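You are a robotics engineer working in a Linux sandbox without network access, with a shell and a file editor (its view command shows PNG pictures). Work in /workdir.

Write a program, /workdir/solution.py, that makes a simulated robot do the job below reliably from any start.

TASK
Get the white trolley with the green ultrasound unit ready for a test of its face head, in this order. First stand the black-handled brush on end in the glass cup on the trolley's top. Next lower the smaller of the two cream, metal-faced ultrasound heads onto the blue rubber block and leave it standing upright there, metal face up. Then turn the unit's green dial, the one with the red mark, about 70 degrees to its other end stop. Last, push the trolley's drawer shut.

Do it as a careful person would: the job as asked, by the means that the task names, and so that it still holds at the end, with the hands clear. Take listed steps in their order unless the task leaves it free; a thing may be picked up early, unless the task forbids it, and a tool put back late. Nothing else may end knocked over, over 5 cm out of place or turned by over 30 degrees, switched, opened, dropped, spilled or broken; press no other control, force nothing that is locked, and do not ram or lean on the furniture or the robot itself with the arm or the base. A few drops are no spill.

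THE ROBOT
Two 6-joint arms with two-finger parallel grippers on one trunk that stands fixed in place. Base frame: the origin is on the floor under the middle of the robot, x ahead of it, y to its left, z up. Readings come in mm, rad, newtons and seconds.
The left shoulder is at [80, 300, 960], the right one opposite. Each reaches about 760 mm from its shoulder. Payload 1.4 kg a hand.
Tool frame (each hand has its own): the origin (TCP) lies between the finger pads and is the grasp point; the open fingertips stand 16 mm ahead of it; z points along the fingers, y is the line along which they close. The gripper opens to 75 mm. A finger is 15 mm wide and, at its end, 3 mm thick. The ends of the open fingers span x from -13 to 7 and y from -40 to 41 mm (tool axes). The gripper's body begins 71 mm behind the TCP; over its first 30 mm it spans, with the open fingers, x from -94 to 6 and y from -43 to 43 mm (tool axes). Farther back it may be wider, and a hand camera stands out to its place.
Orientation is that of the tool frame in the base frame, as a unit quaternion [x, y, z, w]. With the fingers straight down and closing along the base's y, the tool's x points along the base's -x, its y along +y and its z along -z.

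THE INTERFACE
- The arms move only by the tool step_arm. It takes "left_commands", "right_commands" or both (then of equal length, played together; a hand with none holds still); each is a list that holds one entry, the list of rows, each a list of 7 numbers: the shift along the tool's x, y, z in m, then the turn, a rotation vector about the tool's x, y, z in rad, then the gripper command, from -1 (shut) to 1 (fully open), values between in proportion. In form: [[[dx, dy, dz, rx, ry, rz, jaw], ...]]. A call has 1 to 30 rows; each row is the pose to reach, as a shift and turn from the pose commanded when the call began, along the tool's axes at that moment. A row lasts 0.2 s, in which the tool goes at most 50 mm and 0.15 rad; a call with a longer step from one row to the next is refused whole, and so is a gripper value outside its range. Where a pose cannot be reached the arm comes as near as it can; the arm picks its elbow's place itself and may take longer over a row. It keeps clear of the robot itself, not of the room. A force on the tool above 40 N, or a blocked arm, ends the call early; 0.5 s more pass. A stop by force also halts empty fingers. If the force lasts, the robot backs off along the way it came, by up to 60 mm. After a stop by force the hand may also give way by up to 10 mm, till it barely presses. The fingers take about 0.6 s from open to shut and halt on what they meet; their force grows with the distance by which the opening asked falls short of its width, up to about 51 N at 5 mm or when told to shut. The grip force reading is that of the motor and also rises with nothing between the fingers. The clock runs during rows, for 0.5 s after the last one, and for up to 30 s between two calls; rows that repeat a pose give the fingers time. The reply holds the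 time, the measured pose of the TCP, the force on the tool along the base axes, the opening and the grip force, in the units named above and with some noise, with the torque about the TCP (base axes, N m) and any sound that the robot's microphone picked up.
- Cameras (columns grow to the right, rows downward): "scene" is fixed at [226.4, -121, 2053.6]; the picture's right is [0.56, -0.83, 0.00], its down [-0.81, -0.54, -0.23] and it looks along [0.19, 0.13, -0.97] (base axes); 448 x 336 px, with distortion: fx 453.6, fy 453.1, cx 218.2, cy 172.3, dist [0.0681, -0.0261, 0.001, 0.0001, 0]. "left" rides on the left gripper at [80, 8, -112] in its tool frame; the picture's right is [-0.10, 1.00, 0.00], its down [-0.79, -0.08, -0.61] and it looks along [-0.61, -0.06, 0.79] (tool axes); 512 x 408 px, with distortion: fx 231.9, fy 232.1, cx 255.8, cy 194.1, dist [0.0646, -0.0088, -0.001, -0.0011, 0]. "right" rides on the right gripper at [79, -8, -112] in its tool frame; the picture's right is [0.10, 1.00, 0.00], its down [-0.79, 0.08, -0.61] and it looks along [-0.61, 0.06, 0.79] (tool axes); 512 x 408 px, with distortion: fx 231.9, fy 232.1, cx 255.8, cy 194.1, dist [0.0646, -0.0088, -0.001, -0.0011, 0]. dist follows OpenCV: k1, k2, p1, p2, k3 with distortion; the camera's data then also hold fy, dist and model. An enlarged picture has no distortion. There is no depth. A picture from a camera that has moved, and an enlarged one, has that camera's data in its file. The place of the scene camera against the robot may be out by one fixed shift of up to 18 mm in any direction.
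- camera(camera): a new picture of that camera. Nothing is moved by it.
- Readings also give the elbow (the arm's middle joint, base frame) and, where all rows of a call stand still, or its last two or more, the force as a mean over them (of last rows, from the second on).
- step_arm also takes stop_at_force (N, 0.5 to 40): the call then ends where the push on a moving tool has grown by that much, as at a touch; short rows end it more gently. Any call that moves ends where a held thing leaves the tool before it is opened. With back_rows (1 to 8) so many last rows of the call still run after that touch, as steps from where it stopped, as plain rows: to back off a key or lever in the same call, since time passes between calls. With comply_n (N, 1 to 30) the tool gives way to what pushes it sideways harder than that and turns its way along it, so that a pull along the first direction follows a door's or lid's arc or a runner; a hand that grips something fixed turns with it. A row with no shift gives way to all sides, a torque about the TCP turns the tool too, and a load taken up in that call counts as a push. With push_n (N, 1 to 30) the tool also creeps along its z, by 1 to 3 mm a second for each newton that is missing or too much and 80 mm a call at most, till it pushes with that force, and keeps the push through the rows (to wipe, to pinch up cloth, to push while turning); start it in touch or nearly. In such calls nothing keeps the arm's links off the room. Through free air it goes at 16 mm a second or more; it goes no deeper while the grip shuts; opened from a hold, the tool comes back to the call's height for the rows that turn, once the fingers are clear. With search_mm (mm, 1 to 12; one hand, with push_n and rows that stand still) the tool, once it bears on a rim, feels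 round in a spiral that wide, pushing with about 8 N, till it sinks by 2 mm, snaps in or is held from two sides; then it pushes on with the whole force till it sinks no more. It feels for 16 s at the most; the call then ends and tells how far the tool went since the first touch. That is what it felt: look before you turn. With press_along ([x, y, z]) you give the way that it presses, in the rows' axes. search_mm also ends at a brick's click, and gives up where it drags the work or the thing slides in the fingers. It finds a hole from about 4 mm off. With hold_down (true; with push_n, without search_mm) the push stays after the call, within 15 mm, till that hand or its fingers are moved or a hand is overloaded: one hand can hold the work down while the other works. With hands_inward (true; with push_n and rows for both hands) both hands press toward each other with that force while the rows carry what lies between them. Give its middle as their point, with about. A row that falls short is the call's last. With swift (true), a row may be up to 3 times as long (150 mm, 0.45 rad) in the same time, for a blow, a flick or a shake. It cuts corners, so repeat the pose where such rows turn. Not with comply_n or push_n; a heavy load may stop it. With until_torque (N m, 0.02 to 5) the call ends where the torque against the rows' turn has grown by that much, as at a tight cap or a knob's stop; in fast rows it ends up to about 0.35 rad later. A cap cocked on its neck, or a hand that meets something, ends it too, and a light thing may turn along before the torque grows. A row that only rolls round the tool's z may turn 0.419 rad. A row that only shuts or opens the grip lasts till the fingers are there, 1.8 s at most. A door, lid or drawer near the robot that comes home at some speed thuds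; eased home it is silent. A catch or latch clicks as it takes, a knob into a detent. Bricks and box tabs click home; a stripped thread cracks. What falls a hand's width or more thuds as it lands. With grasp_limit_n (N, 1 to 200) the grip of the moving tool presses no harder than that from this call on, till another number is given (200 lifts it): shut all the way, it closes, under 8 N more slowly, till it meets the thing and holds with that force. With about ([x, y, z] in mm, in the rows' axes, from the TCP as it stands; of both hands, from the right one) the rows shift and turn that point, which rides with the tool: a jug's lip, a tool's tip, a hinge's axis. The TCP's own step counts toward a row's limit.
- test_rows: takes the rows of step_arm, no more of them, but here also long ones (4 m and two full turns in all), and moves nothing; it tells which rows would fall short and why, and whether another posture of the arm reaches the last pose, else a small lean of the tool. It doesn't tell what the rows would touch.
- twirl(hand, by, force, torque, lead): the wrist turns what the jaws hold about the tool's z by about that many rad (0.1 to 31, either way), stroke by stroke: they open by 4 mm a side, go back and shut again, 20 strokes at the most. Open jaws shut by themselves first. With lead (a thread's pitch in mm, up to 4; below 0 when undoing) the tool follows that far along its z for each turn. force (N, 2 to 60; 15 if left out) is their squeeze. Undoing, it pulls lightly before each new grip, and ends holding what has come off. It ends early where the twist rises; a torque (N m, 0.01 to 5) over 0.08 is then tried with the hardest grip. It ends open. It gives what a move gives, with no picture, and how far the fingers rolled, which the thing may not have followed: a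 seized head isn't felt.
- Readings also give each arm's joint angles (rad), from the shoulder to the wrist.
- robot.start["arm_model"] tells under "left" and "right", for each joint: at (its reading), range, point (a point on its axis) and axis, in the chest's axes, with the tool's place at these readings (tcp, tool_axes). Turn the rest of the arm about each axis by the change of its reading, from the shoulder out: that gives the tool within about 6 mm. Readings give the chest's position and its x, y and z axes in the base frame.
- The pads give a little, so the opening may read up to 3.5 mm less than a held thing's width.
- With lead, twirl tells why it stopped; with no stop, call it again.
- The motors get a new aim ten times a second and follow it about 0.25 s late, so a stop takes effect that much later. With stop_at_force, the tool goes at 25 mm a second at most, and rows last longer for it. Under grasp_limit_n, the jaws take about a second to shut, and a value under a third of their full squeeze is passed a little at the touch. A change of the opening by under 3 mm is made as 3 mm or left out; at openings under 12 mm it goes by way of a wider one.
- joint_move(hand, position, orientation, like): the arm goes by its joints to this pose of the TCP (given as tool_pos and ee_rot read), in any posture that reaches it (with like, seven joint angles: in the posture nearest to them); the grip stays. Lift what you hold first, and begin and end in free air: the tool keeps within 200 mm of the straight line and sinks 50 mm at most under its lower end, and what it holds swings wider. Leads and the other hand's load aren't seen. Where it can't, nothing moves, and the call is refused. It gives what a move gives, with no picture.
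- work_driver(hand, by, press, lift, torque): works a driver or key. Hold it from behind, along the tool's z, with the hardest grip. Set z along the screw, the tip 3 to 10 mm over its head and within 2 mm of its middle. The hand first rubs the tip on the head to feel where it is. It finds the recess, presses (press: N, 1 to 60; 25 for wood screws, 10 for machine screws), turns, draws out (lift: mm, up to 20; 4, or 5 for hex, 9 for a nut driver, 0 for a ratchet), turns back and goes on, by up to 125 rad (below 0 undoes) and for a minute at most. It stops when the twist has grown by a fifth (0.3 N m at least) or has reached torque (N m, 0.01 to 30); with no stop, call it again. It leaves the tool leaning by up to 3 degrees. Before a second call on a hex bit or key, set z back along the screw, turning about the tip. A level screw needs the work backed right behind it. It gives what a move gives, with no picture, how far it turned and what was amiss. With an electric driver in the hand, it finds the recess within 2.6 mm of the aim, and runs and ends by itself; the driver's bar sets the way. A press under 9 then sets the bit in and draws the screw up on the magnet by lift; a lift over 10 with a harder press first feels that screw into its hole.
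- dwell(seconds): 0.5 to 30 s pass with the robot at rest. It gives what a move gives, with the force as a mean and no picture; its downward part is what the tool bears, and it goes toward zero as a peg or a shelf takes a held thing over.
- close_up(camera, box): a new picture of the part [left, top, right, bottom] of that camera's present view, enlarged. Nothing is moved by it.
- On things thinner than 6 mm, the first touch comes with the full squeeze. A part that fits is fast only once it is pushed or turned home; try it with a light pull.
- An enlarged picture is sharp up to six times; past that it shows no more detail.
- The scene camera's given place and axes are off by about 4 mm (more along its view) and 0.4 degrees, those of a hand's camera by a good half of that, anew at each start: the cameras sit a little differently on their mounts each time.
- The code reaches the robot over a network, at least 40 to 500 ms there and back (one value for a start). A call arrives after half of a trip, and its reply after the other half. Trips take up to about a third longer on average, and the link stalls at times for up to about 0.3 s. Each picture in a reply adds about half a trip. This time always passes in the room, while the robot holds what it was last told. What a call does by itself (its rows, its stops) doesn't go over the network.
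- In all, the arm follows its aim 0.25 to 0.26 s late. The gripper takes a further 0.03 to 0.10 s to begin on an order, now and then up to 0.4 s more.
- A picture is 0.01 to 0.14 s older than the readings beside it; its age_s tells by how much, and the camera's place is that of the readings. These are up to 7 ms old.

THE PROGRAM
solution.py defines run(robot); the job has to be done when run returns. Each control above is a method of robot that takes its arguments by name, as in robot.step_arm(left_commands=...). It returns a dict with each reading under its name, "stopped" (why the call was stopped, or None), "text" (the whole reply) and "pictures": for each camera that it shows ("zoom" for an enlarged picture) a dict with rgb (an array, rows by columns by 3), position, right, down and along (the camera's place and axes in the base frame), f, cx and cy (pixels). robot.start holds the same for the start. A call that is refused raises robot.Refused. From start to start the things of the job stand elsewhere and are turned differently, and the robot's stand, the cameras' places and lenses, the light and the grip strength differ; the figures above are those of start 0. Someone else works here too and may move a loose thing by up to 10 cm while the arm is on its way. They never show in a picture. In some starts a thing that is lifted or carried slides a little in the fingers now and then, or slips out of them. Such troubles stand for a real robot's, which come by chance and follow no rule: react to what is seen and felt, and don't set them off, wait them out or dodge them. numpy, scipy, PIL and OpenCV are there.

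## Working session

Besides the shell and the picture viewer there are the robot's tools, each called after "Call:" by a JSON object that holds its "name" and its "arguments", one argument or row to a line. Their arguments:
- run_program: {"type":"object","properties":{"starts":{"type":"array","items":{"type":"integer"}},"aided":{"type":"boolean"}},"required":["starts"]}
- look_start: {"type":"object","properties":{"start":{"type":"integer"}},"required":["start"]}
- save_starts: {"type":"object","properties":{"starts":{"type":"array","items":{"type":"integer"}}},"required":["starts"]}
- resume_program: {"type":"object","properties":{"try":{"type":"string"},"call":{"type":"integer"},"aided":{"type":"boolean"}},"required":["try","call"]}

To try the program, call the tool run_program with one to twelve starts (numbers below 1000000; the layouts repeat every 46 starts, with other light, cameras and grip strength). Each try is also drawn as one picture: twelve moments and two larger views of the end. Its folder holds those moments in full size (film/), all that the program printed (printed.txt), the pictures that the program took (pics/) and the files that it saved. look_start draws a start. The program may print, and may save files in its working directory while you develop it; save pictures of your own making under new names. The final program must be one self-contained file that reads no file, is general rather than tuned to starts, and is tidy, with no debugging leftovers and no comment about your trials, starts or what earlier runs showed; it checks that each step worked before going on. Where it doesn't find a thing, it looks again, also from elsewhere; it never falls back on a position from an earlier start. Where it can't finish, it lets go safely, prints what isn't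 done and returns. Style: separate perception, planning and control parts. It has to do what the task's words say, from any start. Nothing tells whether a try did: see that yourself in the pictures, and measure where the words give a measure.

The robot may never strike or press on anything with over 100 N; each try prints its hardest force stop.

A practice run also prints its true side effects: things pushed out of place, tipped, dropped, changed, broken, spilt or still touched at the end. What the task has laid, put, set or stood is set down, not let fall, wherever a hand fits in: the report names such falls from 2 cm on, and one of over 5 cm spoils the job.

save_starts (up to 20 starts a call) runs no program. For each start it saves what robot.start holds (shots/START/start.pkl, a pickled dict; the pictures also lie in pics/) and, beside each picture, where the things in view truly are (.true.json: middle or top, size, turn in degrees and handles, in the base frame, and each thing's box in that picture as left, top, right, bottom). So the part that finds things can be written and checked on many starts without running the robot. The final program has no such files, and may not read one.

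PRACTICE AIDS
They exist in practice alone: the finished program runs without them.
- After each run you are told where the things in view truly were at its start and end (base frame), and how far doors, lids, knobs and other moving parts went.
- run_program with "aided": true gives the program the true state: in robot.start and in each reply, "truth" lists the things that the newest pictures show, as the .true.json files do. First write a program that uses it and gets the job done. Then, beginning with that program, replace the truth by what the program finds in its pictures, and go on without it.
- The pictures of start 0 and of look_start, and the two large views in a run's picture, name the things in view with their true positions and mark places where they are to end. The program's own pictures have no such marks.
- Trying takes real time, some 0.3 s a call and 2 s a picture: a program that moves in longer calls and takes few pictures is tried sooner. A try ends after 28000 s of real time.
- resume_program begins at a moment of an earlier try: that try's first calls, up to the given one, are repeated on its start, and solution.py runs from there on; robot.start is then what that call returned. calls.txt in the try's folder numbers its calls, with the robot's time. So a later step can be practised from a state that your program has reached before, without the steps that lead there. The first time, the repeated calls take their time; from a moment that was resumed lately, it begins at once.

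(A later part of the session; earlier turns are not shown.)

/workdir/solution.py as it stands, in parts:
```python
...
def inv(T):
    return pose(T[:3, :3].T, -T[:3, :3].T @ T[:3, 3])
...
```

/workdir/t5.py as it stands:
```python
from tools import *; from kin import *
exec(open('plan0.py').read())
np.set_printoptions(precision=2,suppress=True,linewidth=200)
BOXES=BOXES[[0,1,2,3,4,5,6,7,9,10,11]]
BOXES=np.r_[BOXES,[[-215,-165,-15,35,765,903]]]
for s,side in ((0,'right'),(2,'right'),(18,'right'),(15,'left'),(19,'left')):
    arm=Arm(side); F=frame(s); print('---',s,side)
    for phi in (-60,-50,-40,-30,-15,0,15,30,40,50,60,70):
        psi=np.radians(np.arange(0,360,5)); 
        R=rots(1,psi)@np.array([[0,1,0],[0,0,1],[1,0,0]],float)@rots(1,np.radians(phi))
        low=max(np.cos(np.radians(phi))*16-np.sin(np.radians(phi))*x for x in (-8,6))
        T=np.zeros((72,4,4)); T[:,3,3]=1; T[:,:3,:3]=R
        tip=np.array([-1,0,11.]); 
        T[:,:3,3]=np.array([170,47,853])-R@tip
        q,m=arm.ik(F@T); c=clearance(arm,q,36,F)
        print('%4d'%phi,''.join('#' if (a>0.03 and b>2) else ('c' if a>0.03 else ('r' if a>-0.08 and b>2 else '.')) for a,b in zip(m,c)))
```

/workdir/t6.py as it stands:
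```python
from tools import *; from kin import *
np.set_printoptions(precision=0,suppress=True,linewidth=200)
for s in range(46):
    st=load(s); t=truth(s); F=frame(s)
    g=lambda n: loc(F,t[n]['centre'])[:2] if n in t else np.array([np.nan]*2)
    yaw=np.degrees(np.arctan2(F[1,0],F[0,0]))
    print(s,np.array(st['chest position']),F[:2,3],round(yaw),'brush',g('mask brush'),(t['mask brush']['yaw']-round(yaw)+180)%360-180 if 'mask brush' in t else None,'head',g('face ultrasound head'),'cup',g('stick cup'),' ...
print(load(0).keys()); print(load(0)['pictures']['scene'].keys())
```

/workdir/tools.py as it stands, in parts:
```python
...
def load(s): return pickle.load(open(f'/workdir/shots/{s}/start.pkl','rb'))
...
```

```bash
mkdir -p /workdir/src /workdir/old; cd /workdir; mv t1.py t2.py t3.py t4.py t5.py t6.py ba0.py explore1.py old/
cat > src/1_geometry.py <<'E'
"""Gets the ultrasound trolley ready: brush into the cup, face head onto the block, dial turned, drawer shut.

Lengths are in mm, angles in rad. All work is done in the trolley's frame: x runs along its front from left to
right, y from its front to its back, z up from the floor. Parts: geometry, models, perception, planning, control, job.
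"""
import cv2
import numpy as np
from scipy.spatial.transform import Rotation

# ======================================================================================================================
# Geometry
# ======================================================================================================================

X, Y, Z = 0, 1, 2
UP = np.array([0., 0., 1.])
DEG = np.pi / 180


def unit(v):
    v = np.asarray(v, float)
    return v / (np.linalg.norm(v, axis=-1, keepdims=True) + 1e-12)


def length(v):
    return np.linalg.norm(v, axis=-1)


def vectors(x, y, z):
    return np.stack(np.broadcast_arrays(x, y, z), -1).astype(float)


def grid(*axes):
    return np.stack(np.meshgrid(*axes, indexing='ij'), -1).reshape(-1, len(axes)).astype(float)


def pose(turn=np.eye(3), place=(0., 0., 0.)):
    """One 4x4 pose or a stack of them."""
    turn, place = np.asarray(turn, float), np.asarray(place, float)
    result = np.zeros(np.broadcast_shapes(turn.shape[:-2], place.shape[:-1]) + (4, 4))
    result[..., :3, :3], result[..., :3, 3], result[..., 3, 3] = turn, place, 1
    return result


def shift(x=0., y=0., z=0.):
    return pose(place=vectors(x, y, z))


def spin(axis, angle):
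    angle = np.asarray(angle, float)
    i, j = (axis + 1) % 3, (axis + 2) % 3
    result = np.zeros(angle.shape + (4, 4))
    result[..., axis, axis] = result[..., 3, 3] = 1
    result[..., i, i] = result[..., j, j] = np.cos(angle)
    result[..., j, i], result[..., i, j] = np.sin(angle), -np.sin(angle)
    return result


def inverse(frame):
    back = np.swapaxes(frame[..., :3, :3], -1, -2)
    return pose(back, -(back @ frame[..., :3, 3:])[..., 0])


def carry(frame, points):
    """Points (n x 3) of a frame, or of each of a stack of frames, in the outer frame."""
    return np.asarray(points, float) @ np.swapaxes(frame[..., :3, :3], -1, -2) + frame[..., None, :3, 3]


def facing(place, z_axis, x_hint):
    z_axis = unit(z_axis)
    y_axis = unit(np.cross(z_axis, x_hint))
    return pose(np.stack(np.broadcast_arrays(np.cross(y_axis, z_axis), y_axis, z_axis), -1), place)


def nudged(frame, change):
    """The frame turned about its own origin by change[:3] and moved by change[3:], both in the outer axes."""
    turn = Rotation.from_rotvec(change[..., :3]).as_matrix()
    return pose(turn @ frame[..., :3, :3], frame[..., :3, 3] + change[..., 3:])


def difference(frame, reference):
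    """The change that nudges the reference into the frame."""
    turn = Rotation.from_matrix(frame[..., :3, :3] @ np.swapaxes(reference[..., :3, :3], -1, -2)).as_rotvec()
    return np.concatenate([turn, frame[..., :3, 3] - reference[..., :3, 3]], -1)


def slide(start, end, steps):
    """Poses along the straight way from start to end, both included."""
    return nudged(start, np.linspace(0, 1, steps + 1)[:, None] * difference(end, start))


def ray_entry(eye, rays, boxes):
    """Where each ray first enters each box, in lengths of that ray; infinite for a miss."""
    boxes = np.asarray(boxes, np.float32) - np.repeat(eye, 2).astype(np.float32)
    slope = 1 / np.where(np.abs(rays) < 1e-9, 1e-9, rays).astype(np.float32)
    near, far = 0., np.inf
    for axis in (X, Y, Z):
        low, high = slope[..., axis, None] * boxes[:, 2 * axis], slope[..., axis, None] * boxes[:, 2 * axis + 1]
        near, far = np.maximum(near, np.minimum(low, high)), np.minimum(far, np.maximum(low, high))
    return np.where(near < far, near, np.inf)


def chain(start, end, count, radius):
    return [(*centre, radius) for centre in np.linspace(start, end, count)]


E
cat > src/2_models.py <<'E'
# ======================================================================================================================
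# Models: the arms
# ======================================================================================================================

class Arm:
    """Kinematics of one arm in the base frame. Joints: yaw, three pitches, wrist swing, roll."""
    SHOULDER, UPPER, FORE, ELBOW, WRIST, TOOL_X, TOOL_Z = 20., 264., 245., 60., 74.2, 43.8, 166.1
    JOINTS = [0, 1, 3, 4, 5, 6]
    ZERO = np.array([0, 0, 0, 0, np.pi / 2, 0])
    RANGE = np.array([[-2.583, 3.019], [-1.536, 2.059], [0.035, 3.054], [-1.536, 1.536], [0.035, 3.107],
                      [-2.059, 2.059]])
    MASSES = [((0, 0, 130), 1.2), ((-55, 0, 130), 0.9), ((-30, 0, 55), 0.45), ((0, 0, 10), 0.4), ((-40, 0, -85), 0.7)]

    def __init__(self, side):
        self.side = side
        mirror = 1 if side == 'left' else -1
        self.base = np.array([60., 300. * mirror, 960.])
        self.sign = np.array([-mirror, 1, 1, 1, -mirror, -mirror])
        ends = (self.RANGE - self.ZERO[:, None]) * self.sign[:, None]
        self.low, self.high = ends.min(1), ends.max(1)

    def links(self, q):
        """Frames of the upper arm, the forearm, the two wrist links and the tool."""
        q = np.moveaxis(np.asarray(q, float), -1, 0)
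        upper = shift(*self.base) @ spin(Z, q[0]) @ shift(x=self.SHOULDER) @ spin(Y, q[1])
        fore = upper @ shift(z=self.UPPER) @ spin(Y, q[2])
        wrist = fore @ shift(x=-self.ELBOW, z=self.FORE) @ spin(Y, q[3])
        swing = wrist @ shift(z=self.WRIST) @ spin(X, q[4])
        return [upper, fore, wrist, swing, swing @ spin(Z, q[5]) @ shift(x=self.TOOL_X, z=self.TOOL_Z)]

    def tool(self, q):
        return self.links(q)[-1]

    def solve(self, tool):
        """Joint angles for tool poses, and how far the elbow is from stretched (negative: out of reach)."""
        turn = tool[..., :3, :3]
        wrist = tool[..., :3, 3] - turn[..., Z] * self.TOOL_Z - turn[..., X] * self.TOOL_X - self.base
        yaw = np.arctan2(wrist[..., Y], wrist[..., X])
        local = spin(Z, -yaw)[..., :3, :3] @ turn
        pitch = np.arctan2(local[..., X, Z], local[..., Z, Z]) % (2 * np.pi)
        out = length(wrist[..., :2]) - self.SHOULDER - self.WRIST * np.sin(pitch)
        rise = wrist[..., Z] - self.WRIST * np.cos(pitch)
        fore = np.hypot(self.FORE, self.ELBOW)
        cosine = (out ** 2 + rise ** 2 - self.UPPER ** 2 - fore ** 2) / (2 * self.UPPER * fore)
        bend = np.arccos(np.clip(cosine, -1, 1))
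        shoulder = np.arctan2(out, rise) - np.arctan2(fore * np.sin(bend), self.UPPER + fore * np.cos(bend))
        elbow = bend + np.arctan2(self.ELBOW, self.FORE)
        q = np.stack([yaw, shoulder, elbow, pitch - shoulder - elbow, -np.arcsin(np.clip(local[..., Y, Z], -1, 1)),
                      np.arctan2(local[..., Y, X], local[..., Y, Y])], -1)
        return q, np.where(cosine > 1, 1 - cosine, bend)

    def weight(self, q):
        """Torque of the arm's own weight on each joint (N m)."""
        links = self.links(q)
        torque = np.zeros(np.shape(q))
        for joint, (link, axis) in enumerate([(0, Y), (1, Y), (2, Y), (3, X), (3, Z)], start=1):
            for frame, (centre, mass) in list(zip(links, self.MASSES))[joint - 1:]:
                lever = (carry(frame, [centre])[..., 0, :] - links[link][..., :3, 3]) / 1000
                torque[..., joint] += (links[link][..., :3, axis] * np.cross(lever, -9.81 * mass * UP)).sum(-1)
        return torque


LINK_BALLS = [np.array(balls, float) for balls in (
    chain((0, 0, 60), (0, 0, 264), 5, 40),
    chain((0, 0, 0), (-55, 0, 55), 2, 42) + chain((-60, 0, 90), (-60, 0, 245), 6, 37),
    chain((0, 0, 30), (-60, 0, 45), 3, 27) + chain((-45, 0, 72), (-65, 0, 72), 2, 37),
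    chain((0, 0, -5), (0, 0, 65), 4, 32))]
PALM_BALLS = np.array([(88, 0, -122, 24)] + chain((0, 0, -122), (60, 0, -122), 4, 9)
                      + [(x, y, -86, 17) for x in (-8, -32, -56, -80) for y in (-28, 0, 28)], float)
FINGER_SECTIONS = [(14, 4, (-6, -1, 4)), (7, 6, (-10, -3, 3)), (-2, 9, (-14, 1)), (-14, 12, (-20, 0)),
                   (-28, 16, (-28, -2)), (-44, 20, (-42, -22, -3)), (-62, 24, (-80, -55, -30, -5))]
FINGER_HULL = [(6, 0, 16), (6, 3, 16), (-8, 0, 16), (-8, 3, 16), (7, 0, -72), (7, 26, -68), (-90, 0, -62),
               (-90, 26, -62), (6, 20, -45)]
PALM_HULL = grid((-94, 8), (-46, 46), (-74, -100))
SHOULDER_BAR = [-75, 175, -430, 430, 780, 880]
OPEN, FINGERTIP = 75., 16.


def finger_balls(opening):
    return np.array([(x, side * (opening + thick) / 2, z, thick / 2)
                     for side in (-1, 1) for z, thick, xs in FINGER_SECTIONS for x in xs])


def carry_balls(frame, balls):
    centres = carry(frame, balls[:, :3])
    return np.concatenate([centres, np.broadcast_to(balls[:, 3:], centres.shape[:-1] + (1,))], -1)


# ======================================================================================================================
# Models: the trolley and the things on it. Boxes are [x from, x to, y from, y to, z from, z to].
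# ======================================================================================================================

TOP = 765.
BOARD = [-277, 277, -13, 379, 747.3, TOP]
UNIT = [-160, 250, 61, 321, 782, 1032.7]
PANEL = [-144.8, 234.5, 59, 61, 815.5, 900.7]
SCREEN = [23.3, 217, 231, 232, 1080, 1179]
MONITOR = [12, 228, 232, 255, 1069, 1190]
RAILS = [[-298, -283, 0, 364, 798, 822], [283, 298, 0, 364, 798, 822]]
POSTS = [[x, x + 21, y, y + 36, 0, 824] for x in (-301, 280) for y in (-20.5, 348)]
CARTON = [-268, -202, 263, 329, TOP, 827]
DRAWER_FRONT = np.array([-275.6, 275.6, -21.4, -7.5, 637.5, 744.2])
KNOB = np.array([0, -38.5, 708])
DIAL = np.array([170, 40.5, 853])
DIAL_RADIUS, DIAL_STOP = 11., 35 * DEG
BUTTONS = [np.array([45, 55.8, 857]), np.array([-95, 55.6, 857])]


E
cat > src/3_views.py <<'E'
# ======================================================================================================================
# Perception: pictures, and where their camera stands against the trolley
# ======================================================================================================================

class Picture:
    """An undistorted picture. Colour is held as log brightness, greenness and blueness."""

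    def __init__(self, data):
        self.f, self.centre = data['f'], np.array([data['cx'], data['cy']])
        self.size = np.array(data['rgb'].shape[1::-1])
        self.given = given_pose(data)
        red, green, blue = np.moveaxis(np.log(cv2.GaussianBlur(data['rgb'].astype(np.float32), (0, 0), 0.7) + 12), 2, 0)
        self.colour = np.dstack([(red + green + blue) / 3, green - (red + blue) / 2, blue - red])
        self.cover = np.full(red.shape, 1e4, np.float32)
        self.pose = None

    def project(self, points, camera=None):
        """Pixels and depths of points."""
        local = carry(inverse(self.pose if camera is None else camera), points)
        return local[..., :2] / np.maximum(local[..., 2:], 1.) * self.f + self.centre, local[..., Z]

    def rays(self, pixels, camera):
        return np.concatenate([(pixels - self.centre) / self.f, np.ones_like(pixels[..., :1])], -1) @ camera[:3, :3].T

    def conceal(self, camera, balls, hulls=()):
        """Notes the depth of what stands in the way: balls, and convex hulls close to the camera."""
        pixels, depths = self.project(balls[:, :3], camera)
        layer = np.full_like(self.cover, 1e4)
        for k in np.argsort(-depths):
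            slant = np.hypot(1, length(pixels[k] - self.centre) / self.f)
            if depths[k] > balls[k, 3] + 10 and np.abs(pixels[k]).max() < 5000:
                radius = balls[k, 3] * self.f / depths[k] * slant + 2
                cv2.circle(layer, pixels[k].astype(int).tolist(), int(radius), float(depths[k]), -1)
        for hull in hulls:
            outline = cv2.convexHull(np.clip(self.project(hull, camera)[0], -8000, 8000).astype(np.int32))
            cv2.fillConvexPoly(layer, outline, 0.)
            cv2.polylines(layer, [outline], True, 0., int(self.f / 35) + 1)
        self.cover = np.minimum(self.cover, layer)


def given_pose(data):
    axes = np.stack([data['right'], data['down'], data['along']], 1)
    return pose(Rotation.from_matrix(axes).as_matrix(), data['position'])


def sample(image, pixels, smooth=True):
    """Values of an image at pixels; zero outside it."""
    flat = pixels.reshape(-1, 2).astype(np.float32)
    padded = np.concatenate([flat, np.zeros((1024 - len(flat) % 1024, 2), np.float32)]).reshape(-1, 1024, 2)
    values = cv2.remap(image, padded, None, cv2.INTER_LINEAR if smooth else cv2.INTER_NEAREST)
    return values.reshape((-1,) + image.shape[2:])[:len(flat)].reshape(pixels.shape[:-1] + image.shape[2:])


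def box_outline(box, rounding, eye, step):
    """Points of a rounded box's outline as seen from the eye, each with its direction and outward normal."""
    low, high = np.array(box[::2], float) + rounding, np.array(box[1::2], float) - rounding
    pieces = [np.zeros((0, 3, 3))]
    for axis in (X, Y, Z):
        across, count = [(axis + 1) % 3, (axis + 2) % 3], int((high[axis] - low[axis]) / step)
        for corner in grid((-1, 1), (-1, 1)):
            centre = np.where(corner > 0, high[across], low[across])
            to_eye = eye[across] - centre
            for side in (-1, 1):
                angle = np.arctan2(to_eye[1], to_eye[0]) + side * np.arccos(min(rounding / length(to_eye), 1))
                normal = np.array([np.cos(angle), np.sin(angle)])
                if count > 0 and (normal * corner > 0).all():
                    piece = np.zeros((count, 3, 3))
                    piece[:, 0, axis] = low[axis] + (np.arange(count) + .5) * (high[axis] - low[axis]) / count
                    piece[:, 0, across], piece[:, 1, axis], piece[:, 2, across] = centre + rounding * normal, 1, normal
                    pieces.append(piece)
    return np.concatenate(pieces)


def knob_outline(front, depth, radius, eye):
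    """The outline of a round knob that stands out from the panel."""
    angle = np.arange(16) * np.pi / 8
    normal = vectors(np.cos(angle), 0, np.sin(angle))
    points = front + radius * normal + np.outer(normal @ (eye - front) > 0, (0, depth, 0))
    return np.stack([points, np.cross(normal, (0, 1, 0)), normal], 1)


def landmarks(eye, step):
    """The trolley's edges that show from the eye, and the colour step that each should have from outside in."""
    board = box_outline(BOARD, 1, eye, step)
    parts = [(box_outline(UNIT, 12.8, eye, step), (0, 8, 0)),
             (box_outline(PANEL, 0, eye, step), (1, -5, 0)),
             (box_outline(SCREEN, 0, eye, step), (-0.8, 0, 0)),
             (board[(board[:, 0, Y] < 0) & (board[:, 1, X] > 0)], (3, 0, 0)),
             (knob_outline(DIAL, 18.5, DIAL_RADIUS, eye), (-0.6, 2, 0)),
             (knob_outline(BUTTONS[0], 3.2, 10.5, eye), (-0.6, 2, 0))]
    edges = np.concatenate([outline for outline, _ in parts])
    contrast = np.concatenate([np.tile(colour, (len(outline), 1)) for outline, colour in parts])
    solids = np.array([UNIT, BOARD, MONITOR, CARTON] + RAILS + POSTS) + [5, -5] * 3
    shown = ray_entry(eye, edges[:, 0] - eye, solids).min(1) > 1
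    return edges[shown], contrast[shown].astype(np.float32)


class Edges:
    """The trolley's landmarks as one picture should show them from a camera pose."""

    def __init__(self, picture, camera, step=8., margin=60):
        edges, contrast = landmarks(camera[:3, 3], step)
        pixels, depth = picture.project(edges[:, 0], camera)
        along, outward = (picture.project(edges[:, 0] + edges[:, k], camera)[0] - pixels for k in (1, 2))
        normal = unit(along[:, ::-1] * (1, -1))
        keep = (depth > 30) & (pixels > -margin).all(1) & (pixels < picture.size + margin).all(1)
        self.picture, self.camera = picture, camera
        self.points, self.contrast = edges[keep, 0], contrast[keep]
        self.pixels, self.depth = pixels[keep], depth[keep]
        self.normal = (normal * np.sign((normal * outward).sum(1, keepdims=True)))[keep]
        self.share = np.minimum(length(along)[keep] * step / 6, 1)

    def scores(self, cameras, gap):
        """How well the edges show for each of many camera poses near this one."""
        pixels, depth = self.picture.project(self.points, cameras)
        inner, outer = pixels - gap * self.normal, pixels + gap * self.normal
        step = ((sample(self.picture.colour, inner) - sample(self.picture.colour, outer)) * self.contrast).sum(-1)
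        shown = np.minimum(sample(self.picture.cover, inner), sample(self.picture.cover, outer)) > depth
        return (np.clip(step - 0.15, -0.15, 0.6) * shown) @ self.share

    def offsets(self, reach):
        """For each edge point: pixels to the nearest fitting colour step, its clearness, and whether it is in view."""
        steps = np.arange(-reach - 3, reach + 4)
        line = self.pixels[:, None] + steps[:, None] * self.normal[:, None]
        along = self.normal[:, None, ::-1] * (1.5, -1.5)
        colour = np.mean([sample(self.picture.colour, line + k * along) for k in (-1, 0, 1)], 0)
        level = (colour * self.contrast[:, None]).sum(-1)
        free = np.all([sample(self.picture.cover, line + k * along, False) > self.depth[:, None] for k in (-2, 2)], 0)
        fall = (level[:, :-4] + level[:, 1:-3] - level[:, 3:-1] - level[:, 4:]) / 2
        free = free[:, :-6] & free[:, 3:-3] & free[:, 6:]
        middle = fall[:, 1:-1]
        peaks = free & (middle >= fall[:, :-2]) & (middle > fall[:, 2:]) & (middle > 0.2)
        merit = peaks * np.minimum(middle, 0.8 + 0.1 * middle) * np.exp(-0.5 * (steps[3:-3] / reach) ** 2)
        best, rows = merit.argmax(1), np.arange(len(merit))
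        before, peak, after = fall[rows, best], fall[rows, best + 1], fall[rows, best + 2]
        offset = best - reach + np.clip(0.5 * (before - after) / np.minimum(before - 2 * peak + after, -1e-6), -1, 1)
        return offset, peaks[rows, best] * np.clip((peak - 0.2) / 0.4, 0, 1), free[:, reach]

    def slopes(self):
        """Pixels that each edge moves outward for a nudge of the camera."""
        sideways = (self.normal * (self.pixels - self.picture.centre)).sum(1) / self.picture.f
        pull = self.picture.f / self.depth[:, None] * np.c_[self.normal, -sideways] @ self.camera[:3, :3].T
        return np.c_[np.cross(pull, self.points - self.camera[:3, 3]), -pull]


def align(picture, guess, doubt, rng):
    """Fits the camera's pose to the trolley's edges, given a guess and its covariance.

    Returns the pose, the information that the edges gave, and the count and share of edge points that fit."""
    edges = Edges(picture, guess, 12.)
    change, root = np.zeros(6), np.linalg.cholesky(doubt)
    if len(edges.points) < 15:
        return guess, np.zeros((6, 6)), 0, 0.
    blur = np.median(length(edges.slopes() @ root))
    if blur > 3:
        for scale, gap in ((1.2, 5), (0.5, 4), (0.2, 3)):
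            tries = change + rng.normal(size=(2500, 6)) @ root.T * scale
            change = tries[edges.scores(nudged(guess, tries), gap).argmax()]
    prior = np.linalg.inv(doubt)
    for reach in (12, 9, 7, 5, 4, 3, 3) if blur > 3 else (6, 4, 3, 3):
        edges = Edges(picture, nudged(guess, change))
        offset, clear, shown = edges.offsets(reach)
        slopes, step = edges.slopes(), np.zeros(6)
        for spread in np.geomspace(reach / 2, max(reach / 6, 0.6), 6):
            weight = clear * edges.share / ((1 + ((offset - slopes @ step) / spread) ** 2) * (1.2 + spread)) ** 2
            information = slopes.T @ (slopes * weight[:, None])
            step = np.linalg.solve(information + prior, slopes.T @ (weight * offset) - prior @ change)
        change = change + step
    fitting = edges.share @ ((clear > 0.1) & (np.abs(offset - slopes @ step) < 1.2))
    return nudged(guess, change), information, fitting, fitting / max(edges.share @ shown, 1)


def guess_trolley(picture):
    """Likely poses of the trolley in the base frame, best first: its outline is tried around each green patch."""
    green = picture.colour[..., 1] > np.median(picture.colour[..., 1]) + 0.07
    _, _, stats, middles = cv2.connectedComponentsWithStats(cv2.erode(green.astype(np.uint8), np.ones((3, 3))))
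    middle, eye, found = np.reshape(UNIT, (3, 2)).mean(1), picture.given[:3, 3], []
    for patch in 1 + np.argsort(-stats[1:, cv2.CC_STAT_AREA])[:3]:
        ray = picture.rays(middles[patch], picture.given)
        depth = (middle[Z] + 30 - eye[Z]) / min(ray[Z], -1e-3)
        spots = (eye + depth * ray)[:2] + grid(*[np.arange(-220, 221, 20)] * 2)
        if length(spots).min() > 1200:
            continue
        for yaw in np.arange(0, 360, 5) * DEG:
            frames = shift(*spots.T) @ spin(Z, yaw) @ shift(-middle[X], -middle[Y])
            cameras = inverse(frames) @ picture.given
            edges = Edges(picture, cameras[len(spots) // 2], 24.)
            scores = edges.scores(cameras, max(14 * picture.f / depth, 2.5))
            found.append((scores.max(), frames[scores.argmax()]))
    return [frame for _, frame in sorted(found, key=lambda entry: -entry[0])[:3]]


class Calibration:
    """Estimates the trolley's pose, the cameras' mounts and what the joint readings miss, from aligned pictures."""
    TROLLEY, SCENE = slice(0, 3), slice(3, 9)
    ARMS = {'left': slice(9, 33), 'right': slice(33, 57)}
    ARM_MEAN = np.r_[np.zeros(6), [0, 0.05, 0.1, 0.4, 0.3, 0], [-0.12] + [-0.04] * 5, np.zeros(6)] * DEG
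    ARM_SPREAD = np.r_[[2.6 * DEG] * 5, 3.5 * DEG, np.array([1e-3, 0.1, 0.15, 0.4, 0.6, 0.6]) * DEG, [0.08 * DEG] * 6,
                       [0.25 * DEG] * 3, [2.2] * 3]
    NOISE = np.diag([0.12 * DEG] * 3 + [0.7] * 3) ** 2

    def __init__(self, trolley, arms, mounts):
        self.arms, self.mounts, self.records = arms, mounts, []
        place = [trolley[X, 3], trolley[Y, 3], np.arctan2(trolley[Y, X], trolley[X, X])]
        self.mean = np.r_[place, np.zeros(6), self.ARM_MEAN, self.ARM_MEAN]
        self.spread = np.r_[20, 20, 3 * DEG, [0.4 * DEG] * 3, [11] * 3, self.ARM_SPREAD, self.ARM_SPREAD]
        self.state, self.root = self.mean.copy(), np.diag(self.spread)

    def trolley(self, state=None):
        x, y, yaw = (self.state if state is None else state)[..., self.TROLLEY].T
        return shift(x, y) @ spin(Z, yaw)

    def bias(self, side, q, way=0., state=None):
        """What to add to joint readings: offset, bending under the arm's weight, and play after moving that way."""
        own = (self.state if state is None else state)[..., self.ARMS[side]]
        return own[..., :6] + own[..., 6:12] * self.arms[side].weight(q) + own[..., 12:18] * way

    def mount(self, side, state=None):
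        return nudged(self.mounts[side], (self.state if state is None else state)[..., self.ARMS[side]][..., 18:])

    def camera(self, name, q, way, state):
        if name == 'scene':
            placed = nudged(self.mounts[name], state[..., self.SCENE])
        else:
            placed = self.arms[name].tool(q + self.bias(name, q, way, state)) @ self.mount(name, state)
        return inverse(self.trolley(state)) @ placed

    def linearised(self, name, q, way):
        states = self.state + 1e-3 * np.r_[np.zeros((1, len(self.state))), np.diag(self.spread)]
        cameras = self.camera(name, q, way, states)
        return cameras[0], difference(cameras[1:], cameras[0]).T / (1e-3 * self.spread)

    def predict(self, name, q=None, way=None):
        """A camera's pose in the trolley's frame, and its covariance."""
        camera, slopes = self.linearised(name, q, way)
        return camera, slopes @ self.root @ self.root.T @ slopes.T + 2 * self.NOISE

    def add(self, name, q, way, camera, information):
        """Takes in one aligned picture; pictures that disagree with the rest count for little."""
        information = information @ np.linalg.inv(np.eye(6) + self.NOISE @ information)
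        self.records = [r for r in self.records if r[0] != name or (q is not None and np.abs(r[1] - q).max() > 1e-3)]
        self.records.append((name, q, way, camera, information))
        for round_ in range(4):
            matrix, pull = np.diag(self.spread ** -2.), (self.mean - self.state) / self.spread ** 2
            for name, q, way, camera, information in self.records:
                expected, slopes = self.linearised(name, q, way)
                miss = difference(camera, expected)
                trust = 1 / (1 + miss @ information @ miss / 20) if round_ > 1 else 1
                matrix += trust * slopes.T @ information @ slopes
                pull += trust * slopes.T @ information @ miss
            scaled = np.linalg.inv(matrix * np.outer(self.spread, self.spread))
            self.state = self.state + self.spread * (scaled @ (self.spread * pull))
        self.root = self.spread[:, None] * np.linalg.cholesky((scaled + scaled.T) / 2)


E
cat > build.py <<'E'
import glob,sys
def text(): return ''.join(open(f).read() for f in sorted(glob.glob('/workdir/src/*.py'))).rstrip()+'\n'
if __name__=='__main__':
    t=text(); open('/workdir/core.py','w').write(t)
    if len(sys.argv)>1: open('/workdir/solution.py','w').write(t+''.join('\n\n'+open(f).read() for f in sys.argv[1:] if f!='clean'))
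    print(len(t.splitlines()),'lines; longest',max(map(len,t.splitlines())))
E
cat >> tools.py <<'E'
def undist(p):
    K=np.array([[p['f'],0,p['cx']],[0,p.get('fy',p['f']),p['cy']],[0,0,1]]); K2=K.copy(); K2[0,0]=K2[1,1]=p['f']*1.03
    q=dict(p); q['rgb']=cv2.undistort(p['rgb'],K,np.array(p.get('dist',[0]*5)),None,K2); q['f']=K2[0,0]; return q
E
python build.py
cat > t1.py <<'E'
from tools import *; from core import *
import time,sys
np.set_printoptions(precision=1,suppress=True,linewidth=200)
rng=np.random.default_rng(0); arms={s:Arm(s) for s in('left','right')}
for s in range(46):
    st=load(s); F=frame(s); t0=time.time()
    pic=Picture(undist(st['pictures']['scene']))
    balls=[]
    for side,arm in arms.items():
        q=(np.array(st[side+'_joint angles'])[Arm.JOINTS]-Arm.ZERO)*arm.sign
        balls+=[carry_balls(f,b) for f,b in zip(arm.links(q),LINK_BALLS+[np.r_[PALM_BALLS,finger_balls(75)]])]
    pic.conceal(pic.given,np.concatenate(balls))
    out=[]
    for G in guess_trolley(pic):
        cal=Calibration(G,arms,dict(scene=pic.given)); C,H,n,fr=align(pic,*cal.predict('scene'),rng); cal.add('scene',None,None,C,H)
        d=difference(cal.trolley(),F); out.append('n %3d f %.2f err %s'%(n,fr,np.r_[d[3:5],d[2]/DEG]))
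    print(s,'%.1fs'%(time.time()-t0),' | '.join(out))
E
python t1.py
```

```text
466 lines; longest 120
0 3.1s n 111 f 0.54 err [ 4.2 -5.9 -0.1] | n 104 f 0.51 err [-1.3  2.6 -1. ] | n 107 f 0.53 err [  2.1 -12.2   0.5]
1 2.9s n 140 f 0.73 err [12.9  7.   0.6] | n 142 f 0.74 err [ 9.2 12.1  0.2] | n 137 f 0.71 err [17.7  2.   1. ]
2 3.0s n 132 f 0.73 err [16.5  3.5  0.5] | n 136 f 0.74 err [ 9.4 -2.3  0.5] | n 133 f 0.73 err [13.6 -7.   0.7]
3 2.8s n  50 f 0.60 err [ 2.7 15.2 -2.8] | n  55 f 0.65 err [7.9 3.5 0. ] | n  35 f 0.43 err [20.5 -7.7  4.2]
4 2.7s n 124 f 0.58 err [ 5.3 19.6  0. ] | n 126 f 0.59 err [ 2.1 24.7 -0.3] | n 121 f 0.57 err [ 2.5 14.9  0.3]
5 2.5s n  49 f 0.76 err [19.4 18.8  0.3] | n  42 f 0.65 err [29.6  8.7  3.7] | n  36 f 0.58 err [12.5 35.  -4.3]
6 2.6s n  91 f 0.53 err [14.7 -4.  -0. ] | n  90 f 0.52 err [21.5  5.1 -0.4] | n  94 f 0.54 err [-4.2 -0.5 -0.5]
7 2.6s n 137 f 0.64 err [-8.8  2.3  0.1] | n 137 f 0.63 err [-11.6   7.1  -0.2] | n 136 f 0.63 err [-11.5  -2.1   0.4]
8 2.7s n 154 f 0.64 err [-3.7 -6.   0.3] | n 141 f 0.58 err [-6.2 -1.4 -0. ] | n 155 f 0.64 err [ -6.8 -10.7   0.5]
9 2.7s n 134 f 0.63 err [ 12.2 -13.4   0.5] | n 128 f 0.60 err [ 17.5 -18.    1.2] | n 108 f 0.51 err [17.1 -7.2  0.1]
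10 2.6s n 138 f 0.64 err [-6.3 -9.7  0.2] | n 140 f 0.64 err [ -3.2 -14.1   0.6] | n 140 f 0.65 err [-8.9 -5.1 -0. ]
11 2.6s n  48 f 0.72 err [ 8.8 17.7  0.4] | n  51 f 0.77 err [-1.4 13.5  0.2] | n  38 f 0.59 err [22.   8.3  3.6]
12 2.9s n 151 f 0.79 err [ 5.5 17.2  0.1] | n 152 f 0.79 err [ 2.5 13.   0.3] | n 149 f 0.78 err [ 2.6 21.5 -0. ]
13 2.8s n 176 f 0.76 err [ 1.  21.6  0.2] | n 170 f 0.73 err [-1.8 26.4 -0.1] | n 168 f 0.73 err [-1.4 17.1  0.5]
14 2.6s n  98 f 0.47 err [ 1.2 -5.1  0.4] | n  95 f 0.46 err [ 4.5 -9.8  0.8] | n  99 f 0.47 err [ 0.1 -5.   0.4]
15 2.7s n 252 f 0.95 err [11.5 -0.1  0.7] | n 252 f 0.95 err [10.6 -1.3  1.1] | n 251 f 0.94 err [6.4 1.4 0.4]
16 2.6s n 143 f 0.75 err [ 6.2 -7.2  0.1] | n 144 f 0.75 err [ 8.1 -7.8  0.2] | n 142 f 0.74 err [ 7.3 -9.2  0.5]
17 2.8s n 159 f 0.71 err [ 6.6 -4.9  0.2] | n 160 f 0.71 err [ 9.1 -4.2  0.2] | n 160 f 0.71 err [ 4.  -0.2 -0.1]
18 2.8s n 154 f 0.86 err [ 3.1 -6.3  0.2] | n 153 f 0.86 err [ 5.8 -5.9  0.2] | n 153 f 0.86 err [  6.4 -10.7   0.6]
19 2.6s n 150 f 0.80 err [-3.5 16.2 -0.1] | n 148 f 0.80 err [-10.   18.2  -0.5] | n 171 f 0.91 err [-9.3  4.9 -0.2]
20 2.7s n 118 f 0.58 err [11.9 -6.   0.2] | n 119 f 0.58 err [ 9.2 -1.6 -0. ] | n 119 f 0.58 err [  8.9 -10.3   0.4]
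21 2.7s n 124 f 0.58 err [10.3  2.9  0.4] | n 124 f 0.58 err [7.6 8.6 0.1] | n 121 f 0.56 err [ 6.5 -9.2  0.7]
22 2.6s n  58 f 0.84 err [-8.1 -1.7  0. ] | n  49 f 0.70 err [ -0.4 -12.9   3.5] | n  58 f 0.82 err [-16.4  -7.5   0. ]
23 2.8s n 181 f 0.76 err [14.1 -3.  -0. ] | n 178 f 0.74 err [17.3 -7.4  0.2] | n 179 f 0.75 err [17.2  1.6 -0.3]
24 2.7s n 221 f 0.88 err [-3.3 -2.4  0.6] | n 221 f 0.88 err [ 2.3 -3.5  1. ] | n 220 f 0.87 err [-2.3 -0.9  0.2]
25 2.7s n 155 f 0.80 err [ 7.1  9.7 -0.3] | n 148 f 0.76 err [ 4.4 14.4 -0.5] | n 157 f 0.80 err [10.7  5.1 -0. ]
26 2.5s n  52 f 0.79 err [-28.9  13.3  -0.2] | n  52 f 0.79 err [-29.   11.3  -0.1] | n  35 f 0.53 err [-23.2  -1.9   4.3]
27 3.0s n 158 f 0.70 err [-7.7 -4.9  0.2] | n 165 f 0.73 err [-10.2  -0.7  -0. ] | n 158 f 0.70 err [-10.5  -9.    0.4]
28 2.8s n 146 f 0.71 err [ 4.4 18.1  0.2] | n 153 f 0.74 err [ 0.6 22.9 -0.1] | n 147 f 0.71 err [8.  8.1 0.5]
29 2.8s n  87 f 0.73 err [11.1 13.6 -0.2] | n  89 f 0.74 err [ 8.3  8.9 -0.1] | n  89 f 0.74 err [8.4 8.4 0.5]
30 2.8s n 154 f 0.65 err [ 10.4 -10.7   0. ] | n 154 f 0.65 err [ 7.9 -6.5 -0.2] | n 155 f 0.65 err [  7.5 -15.    0.2]
31 2.5s n 155 f 0.76 err [-4.5 15.5  0.1] | n 155 f 0.76 err [-6.4 15.5  0.1] | n 156 f 0.77 err [-7.9 20.3 -0.1]
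32 2.4s n 143 f 0.69 err [ 7.6 14.6 -0.5] | n 143 f 0.69 err [ 4.6 20.3 -0.8] | n 141 f 0.69 err [11.2  9.4 -0.1]
33 2.2s n 148 f 0.66 err [1.1 8.2 0.2] | n 148 f 0.65 err [2.5 3.8 0.3] | n 147 f 0.65 err [-1.6 12.9 -0.1]
34 2.4s n 150 f 0.70 err [ 6.8 -2.2 -0.2] | n 149 f 0.69 err [ 3.8  2.2 -0.4] | n 148 f 0.69 err [ 4.1 -6.4  0. ]
35 2.5s n 166 f 0.74 err [ 8.8  0.9 -0. ] | n 164 f 0.73 err [ 5.7  6.2 -0.3] | n 179 f 0.79 err [ 3.9 -5.4  0.2]
36 2.4s n 143 f 0.74 err [ 1.4 -7.8  0.3] | n 142 f 0.74 err [ -0.5 -12.    0.3] | n 143 f 0.75 err [  4.7 -11.8   0.4]
37 2.6s n 105 f 0.51 err [10.6  9.9  0.3] | n 104 f 0.50 err [14.4 15.5  0. ] | n 105 f 0.51 err [14.8  4.3  0.7]
38 2.6s n  84 f 0.86 err [  6.2 -11.6  -0. ] | n  75 f 0.77 err [11.7 -1.6 -0. ] | n  76 f 0.79 err [20.2 -7.7  2.1]
39 2.7s n 130 f 0.61 err [5.6 3.8 0.1] | n 133 f 0.62 err [ 2.6  8.5 -0.2] | n 126 f 0.59 err [ 8.9 -0.6  0.4]
40 3.0s n 122 f 0.59 err [13.3 13.5  0.1] | n 129 f 0.62 err [ 9.5 19.3 -0.3] | n 116 f 0.56 err [18.3  1.8  0.5]
41 2.8s n  51 f 0.74 err [-14.7   9.3  -2.9] | n  64 f 0.92 err [-22.   -3.1  -0.3] | n  64 f 0.92 err [-14.2  -3.6  -0.3]
42 3.0s n  96 f 0.48 err [ 1.1 -3.6 -0.1] | n  96 f 0.48 err [ 5.2 -4.2 -0.1] | n  96 f 0.48 err [ 4.5  1.5 -0.5]
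43 3.3s n 160 f 0.75 err [-0.5 -8.5 -0.4] | n 161 f 0.75 err [-3.3 -4.1 -0.6] | n 161 f 0.75 err [ -3.4 -12.7  -0.2]
44 3.1s n 147 f 0.91 err [-2.6 -7.4 -0.1] | n 137 f 0.85 err [-3.2 -9.1 -0.1] | n 137 f 0.85 err [ 2.4 -5.6  0.4]
45 3.0s n 126 f 0.67 err [-3.1 -9.2  0.1] | n 125 f 0.67 err [  1.7 -11.6   0.1] | n 126 f 0.67 err [ -1.2 -16.1   0.4]
```

```bash
cd /workdir; cat > t2.py <<'E'
from tools import *; from core import *
import time,sys
np.set_printoptions(precision=1,suppress=True,linewidth=200)
rng=np.random.default_rng(0); arms={s:Arm(s) for s in('left','right')}
def q_of(r,side): return arms[side].solve(tool_of(r,side))[0]
def tool_of(r,side): return pose(Rotation.from_quat(r[side+'_ee_rot']).as_matrix(),r[side+'_tool_pos'])
def hulls(T,w): return [carry(T,PALM_HULL)]+[carry(T,(np.array(FINGER_HULL)+(0,w/2,0))*(1,k,1)) for k in(-1,1)]
out={}
for s in (0,2,19):
    rec=pickle.load(open(f'runs/007_start{s}/rec.pkl','rb')); st=rec[0][1]; F=frame(s)
    pic=Picture(undist(st['pictures']['scene']))
    mounts=dict(scene=pic.given,**{k:inverse(tool_of(st,k))@given_pose(st['pictures'][k]) for k in arms})
    cal=Calibration(guess_trolley(pic)[0],arms,mounts); C,H,n,fr=align(pic,*cal.predict('scene'),rng); cal.add('scene',None,None,C,H)
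    prev={k:q_of(st,k) for k in arms}
    for i,(side,d) in enumerate(rec[1:]):
        t0=time.time()
        q=q_of(d['move'],side); way=np.sign(d['qc']-prev[side]); prev[side]=d['qc']
        pic=Picture(d['zoom']['pictures']['zoom']); G,P=cal.predict(side,q,way)
        pic.conceal(cal.mount(side),np.zeros((0,4)),hulls(np.eye(4),75))
        C,H,n,fr=align(pic,G,P,rng); e=difference(C,G); t1=time.time()
        ok=n>30 and fr>0.45
        if ok: cal.add(side,q,way,C,H)
        G2,P2=cal.predict(side,q,way); tip=inverse(cal.mount(side))
        out[s,i]=(side,d['zoom']['pictures']['zoom'],C,cal.mount(side),ok)
        if i%22<7 or not ok or i%22>18: print(s,side,i,'n %3d f %.2f'%(n,fr),'surprise',e[:3]/DEG,e[3:],'tcp',(C@tip)[:3,3]-(G@tip)[:3,3],'sig',np.sqrt(np.diag(P))[:3]/DEG,np.sqrt(np.diag(P))[3:],'%.2f %.2f'%(t1-t0,time.time()-t1),'' if ok else 'BAD')
    print('trolley',difference(cal.trolley(),F)[2:5]*[57.3,1,1],'scene',cal.state[6:9])
    for k in arms: x=cal.state[cal.ARMS[k]]; print(k,x[:6]/DEG,x[6:12]/DEG*10,x[12:18]/DEG*10,x[18:21]/DEG*10,x[21:])
pickle.dump(out,open('fits.pkl','wb'))
E
python t2.py
```

```text
0 left 0 n  77 f 0.69 surprise [ 3.8 -3.8 -3.6] [-3.4 -9.   0.1] tcp [ 6.7 -7.5  9.3] sig [3.  4.6 4.2] [16.9 14.8 14.4] 0.32 0.01 
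0 left 1 n 198 f 0.90 surprise [-0.4 -0.1 -0. ] [-0.5  5.7 -4.2] tcp [-0.2  5.1 -4.7] sig [0.6 0.9 0.4] [4.2 6.9 7.2] 0.30 0.01 
0 left 2 n 101 f 0.99 surprise [-0.   0.  -0.1] [ 0.  -0.1 -0.6] tcp [ 0.1 -0.2 -0.7] sig [0.4 0.4 0.3] [2.2 2.5 2.3] 0.03 0.01 
0 left 3 n 172 f 0.92 surprise [ 0.2 -0.  -0. ] [ 0.1 -1.4 -0.7] tcp [ 0.2 -1.1 -0.4] sig [0.4 0.3 0.3] [2.  2.1 2. ] 0.02 0.02 
0 left 4 n  77 f 0.58 surprise [ 0.1 -0.  -0. ] [ 0.6 -0.2 -0.5] tcp [ 0.7 -0.1 -0.4] sig [0.4 0.5 0.3] [3.  2.8 2.4] 0.02 0.02 
0 left 5 n  95 f 0.66 surprise [-0.  0. -0.] [ 0.  -0.1 -0.5] tcp [ 0.  -0.1 -0.6] sig [0.3 0.3 0.3] [1.8 2.1 2.6] 0.03 0.03 
0 left 6 n 125 f 0.71 surprise [-0.  0. -0.] [ 0.1 -0.3 -0.3] tcp [ 0.1 -0.4 -0.4] sig [0.3 0.4 0.3] [2.  2.1 2.2] 0.02 0.03 
0 left 19 n 124 f 0.85 surprise [-0.  0. -0.] [ 0.1 -0.1 -0.3] tcp [ 0.1 -0.2 -0.3] sig [0.2 0.2 0.2] [1.3 1.4 1.3] 0.03 0.09 
0 left 20 n  89 f 0.67 surprise [ 0.  -0.1 -0. ] [-0.  -0.3  0.2] tcp [ 0.1 -0.3  0.3] sig [0.2 0.2 0.2] [1.3 1.5 1.8] 0.03 0.09 
0 left 21 n 121 f 0.74 surprise [0.1 0.  0.1] [0.1 0.1 0. ] tcp [-0.   0.3  0.1] sig [0.3 0.3 0.2] [1.6 1.7 1.6] 0.03 0.08 
0 right 22 n 209 f 0.99 surprise [ 3.2  2.4 -6.4] [-0.3  1.  -8.6] tcp [ 6.5  3.4 -4.3] sig [4.9 2.7 4.1] [12.4 11.7 13.2] 0.38 0.09 
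0 right 23 n 119 f 0.79 surprise [-0.9  1.6  0.2] [-6.3  6.3  3.3] tcp [-7.2  5.7  3.2] sig [1.3 1.  0.5] [5.5 4.1 3.8] 0.24 0.09 
0 right 24 n 163 f 0.94 surprise [-0.  -0.1 -0.1] [ 0.6 -0.  -0. ] tcp [ 0.9 -0.  -0.1] sig [0.4 0.3 0.3] [2.2 1.7 2.4] 0.03 0.11 
0 right 25 n 146 f 0.79 surprise [0.2 0.2 0.1] [0.8 3.6 1.1] tcp [0.3 4.1 1. ] sig [0.4 0.4 0.4] [2.8 3.2 2.4] 0.03 0.10 
0 right 26 n 161 f 0.89 surprise [0.1 0.  0.1] [0.5 0.4 0.6] tcp [0.3 0.6 0.7] sig [0.4 0.3 0.3] [2.1 1.9 2. ] 0.02 0.10 
0 right 27 n  64 f 0.64 surprise [-0.4  0.   0. ] [ 0.1 -0.6 -1.1] tcp [ 0.1 -1.2 -1.7] sig [0.4 0.3 0.3] [2.  1.6 1.5] 0.02 0.11 
0 right 28 n 174 f 0.92 surprise [ 0.2 -0.  -0.1] [1.3 0.9 1. ] tcp [1.6 1.1 1.4] sig [0.3 0.2 0.2] [1.6 1.4 1.5] 0.03 0.12 
0 right 41 n 163 f 0.99 surprise [ 0.1 -0.  -0.1] [0.7 0.6 0.2] tcp [0.9 0.8 0.4] sig [0.2 0.2 0.2] [1.3 1.1 1.2] 0.02 0.18 
0 right 42 n 180 f 0.90 surprise [-0.1 -0.  -0.1] [ 0.3  0.2 -0.5] tcp [ 0.6  0.1 -0.5] sig [0.2 0.2 0.2] [1.2 1.3 1.2] 0.02 0.17 
0 right 43 n 131 f 0.80 surprise [-0.1  0.  -0. ] [ 0.2 -0.4 -0.5] tcp [ 0.2 -0.6 -0.6] sig [0.2 0.2 0.2] [1.2 1.2 1.2] 0.03 0.18 
trolley [-1.2  0.7 -6.8] scene [ -0.6  -1.  -10.4]
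left [-1.5 -1.5  0.7 -2.9 -0.8  4.3] [0.  0.8 0.5 2.2 7.3 0.4] [-1.5 -0.4 -0.1 -0.1 -0.2 -0.3] [-0.2  0.2  0.3] [ 0.1 -0.4 -1.6]
right [-2.  -1.2  0.8  0.  -1.6  6.5] [ 0.   0.6  1.1 -0.8  1.1 -0.1] [-1.  -0.2 -0.3 -0.2 -0.2 -0.1] [ 2.1 -0.5  0.2] [-1.1  0.7  1. ]
2 left 0 n  92 f 0.64 surprise [ 2.8  1.7 -0.3] [ 12.8  14.1 -12.3] tcp [ 10.   18.7 -11.5] sig [2.8 4.7 4.3] [17.6 15.3 17.5] 0.34 0.01 
2 left 1 n  92 f 0.57 surprise [-0.6  0.  -0.3] [-0.4  1.1  2.5] tcp [-0.2 -0.3  1.9] sig [0.6 0.7 0.5] [4.3 3.9 6.2] 0.02 0.01 
2 left 2 n  53 f 0.60 surprise [-0.  -0.2  0. ] [-0.5  1.3  4.3] tcp [-0.2  1.3  4.5] sig [0.5 0.6 0.3] [2.8 3.5 6. ] 0.02 0.01 
2 left 3 n 109 f 0.72 surprise [-0.2  0.2  0.2] [-0.4  0.2  3.2] tcp [-0.9  0.1  2.8] sig [0.4 0.5 0.3] [2.4 3.2 4.6] 0.02 0.02 
2 left 4 n  28 f 0.52 surprise [-0. -0.  0.] [ 0.2 -0.   0.5] tcp [ 0.3 -0.1  0.5] sig [0.5 0.5 0.3] [2.2 2.9 3.7] 0.02 0.00 BAD
2 left 5 n 144 f 0.72 surprise [-0.2 -0.1  0. ] [0.9 0.1 2.3] tcp [ 1.  -0.3  2.2] sig [0.4 0.4 0.3] [2.  2.7 3.4] 0.02 0.03 
2 left 6 n  75 f 0.52 surprise [-0.1 -0.  -0.1] [-0.4  0.2  0.1] tcp [-0.2 -0.1  0.1] sig [0.4 0.4 0.3] [2.3 2.4 3.6] 0.02 0.03 
2 left 18 n  67 f 0.43 surprise [-0.  -0.1 -0.1] [ 0.2 -0.4  0.1] tcp [ 0.3 -0.6  0.3] sig [0.3 0.3 0.2] [1.9 2.1 2.7] 0.02 0.00 BAD
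2 left 19 n  98 f 0.56 surprise [ 0.  -0.1  0. ] [0.4 0.3 0.8] tcp [0.7 0.4 1. ] sig [0.2 0.3 0.2] [1.8 1.5 1.9] 0.02 0.08 
2 left 20 n 122 f 0.71 surprise [ 0.   0.  -0.1] [ 0.2 -0.7  0.4] tcp [ 0.3 -0.8  0.5] sig [0.2 0.3 0.2] [1.5 1.5 1.7] 0.03 0.08 
2 left 21 n  99 f 0.56 surprise [-0.  -0.  -0.1] [-0.1 -0.5  0.1] tcp [ 0.1 -0.6  0.1] sig [0.2 0.3 0.2] [1.4 1.5 2.1] 0.03 0.09 
2 right 22 n 115 f 0.91 surprise [ 0.6 -2.2  2.8] [3.8 5.4 0.4] tcp [1.7 6.1 1.5] sig [3.7 4.  4.2] [14.  14.3 14.1] 0.35 0.09 
2 right 23 n 130 f 0.97 surprise [ 0.   0.3 -0.3] [-1.4  2.6  1.5] tcp [-0.8  2.6  1.6] sig [0.9 0.7 0.9] [6.7 5.1 3.6] 0.28 0.09 
2 right 24 n 133 f 0.92 surprise [ 0.1 -0.1 -0. ] [ 0.5  0.7 -0.3] tcp [ 0.6  0.8 -0.3] sig [0.4 0.4 0.4] [3.2 2.3 2.9] 0.20 0.10 
2 right 25 n 236 f 0.92 surprise [-0.1 -0.4 -0. ] [0.2 0.6 0.9] tcp [0.6 0.5 0.5] sig [0.4 0.3 0.4] [2.8 1.6 2.7] 0.03 0.09 
2 right 26 n 208 f 0.85 surprise [-0.3 -0.1 -0. ] [0.7 0.7 0.6] tcp [0.9 0.2 0.4] sig [0.6 0.5 0.3] [3.3 1.9 2.2] 0.03 0.10 
2 right 27 n 164 f 0.78 surprise [ 0.1 -0.2 -0.1] [-0.5 -0.3 -0.4] tcp [-0.1 -0.1 -0.2] sig [0.4 0.4 0.3] [2.3 2.3 2.1] 0.03 0.10 
2 right 28 n 202 f 0.87 surprise [-0.  -0.1  0. ] [-1.   0.5 -0.2] tcp [-0.9  0.4 -0.2] sig [0.3 0.3 0.3] [2.  1.4 1.6] 0.03 0.12 
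2 right 41 n 139 f 0.68 surprise [-0.  0. -0.] [ 0.   0.  -0.4] tcp [ 0.  -0.1 -0.5] sig [0.2 0.2 0.2] [1.3 1.2 1.1] 0.03 0.16 
2 right 42 n 217 f 0.87 surprise [-0.1  0.  -0.1] [ 0.3  0.4 -0. ] tcp [ 0.4  0.1 -0.1] sig [0.2 0.2 0.2] [1.2 1.2 1.2] 0.02 0.16 
2 right 43 n  54 f 0.69 surprise [ 0.1 -0.  -0. ] [0.1 0.3 0.1] tcp [0.2 0.4 0.1] sig [0.2 0.2 0.2] [1.3 1.1 1.1] 0.02 0.17 
trolley [ 0.5 -2.8  3.7] scene [-11.9   1.9  -3.8]
left [ 0.3  0.9 -0.3  1.8 -1.8  1.6] [ 0.  -0.2  1.   3.6  2.2  0. ] [-1.5 -0.5 -0.4 -0.4 -0.2 -0.3] [-0.1  0.7  0. ] [1.  0.3 0.5]
right [ 1.1 -0.8 -0.1 -0.2  1.4 -1.8] [0.  0.6 0.7 2.6 2.4 0.1] [-1.6 -0.4 -0.2 -0.3 -0.1 -0.5] [ 0.1 -1.   0.1] [-0.3 -0.8  0.7]
19 left 0 n 145 f 0.80 surprise [ 1.9 -3.1  2.2] [-2.9  9.   4.9] tcp [ 1.9 14.9  9.2] sig [2.7 4.8 4.2] [18.8 20.6 21.7] 0.36 0.01 
19 left 1 n 118 f 0.84 surprise [-0.2 -0.8  0.1] [-3.1  1.8  2.9] tcp [-1.9  1.5  3.6] sig [0.5 0.8 0.4] [3.8 4.9 5.9] 0.03 0.01 
19 left 2 n 139 f 0.87 surprise [-0.2 -0.5  0.1] [-1.8 -1.1  0.8] tcp [-1.1 -1.3  1.2] sig [0.4 0.5 0.3] [3.2 2.8 3. ] 0.03 0.01 
19 left 3 n  92 f 0.88 surprise [-0.1  0.1 -0. ] [-0.5  0.  -1.2] tcp [-0.5 -0.1 -1.4] sig [0.3 0.4 0.3] [2.4 2.4 2.3] 0.03 0.03 
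19 left 4 n 125 f 0.75 surprise [ 0. -0. -0.] [-0.4 -0.1  0.4] tcp [-0.3 -0.1  0.5] sig [0.3 0.4 0.3] [2.1 2.4 2.7] 0.03 0.02 
19 left 5 n 182 f 0.81 surprise [-0.1 -0.1  0.1] [-0.2  0.5  0. ] tcp [-0.2  0.4 -0.1] sig [0.3 0.3 0.2] [2.  1.8 1.9] 0.03 0.04 
19 left 6 n  66 f 0.77 surprise [-0.   0.1 -0. ] [-0.6  0.2 -0.4] tcp [-0.7  0.2 -0.5] sig [0.3 0.3 0.3] [1.9 1.8 1.8] 0.03 0.03 
19 left 19 n 111 f 0.74 surprise [ 0. -0. -0.] [-0.  -0.2  0.2] tcp [ 0.1 -0.2  0.3] sig [0.2 0.3 0.2] [1.3 1.5 1.8] 0.02 0.10 
19 left 20 n 102 f 0.65 surprise [-0.1  0.1  0. ] [-0.6 -0.  -0.7] tcp [-0.7 -0.1 -0.9] sig [0.3 0.3 0.2] [1.7 1.9 1.6] 0.02 0.08 
19 left 21 n 152 f 0.69 surprise [ 0.  -0.   0.1] [-0.1  0.6  0.2] tcp [-0.1  0.8  0.3] sig [0.2 0.2 0.2] [1.4 1.3 1.4] 0.02 0.08 
trolley [ 0.1 10.1 10. ] scene [ 8.6 -2.3 -0.5]
left [ 0.1 -0.3 -0.4 -2.4 -2.6 -1.6] [0.  0.5 0.3 0.5 1.1 0.2] [-1.4 -0.3 -0.4 -0.1 -0.2 -0.4] [0.5 0.5 0.5] [-0.1 -2.2 -0.6]
right [0. 0. 0. 0. 0. 0.] [0.  0.5 1.  4.  3.  0. ] [-1.2 -0.4 -0.4 -0.4 -0.4 -0.4] [0. 0. 0.] [0. 0. 0.]
```

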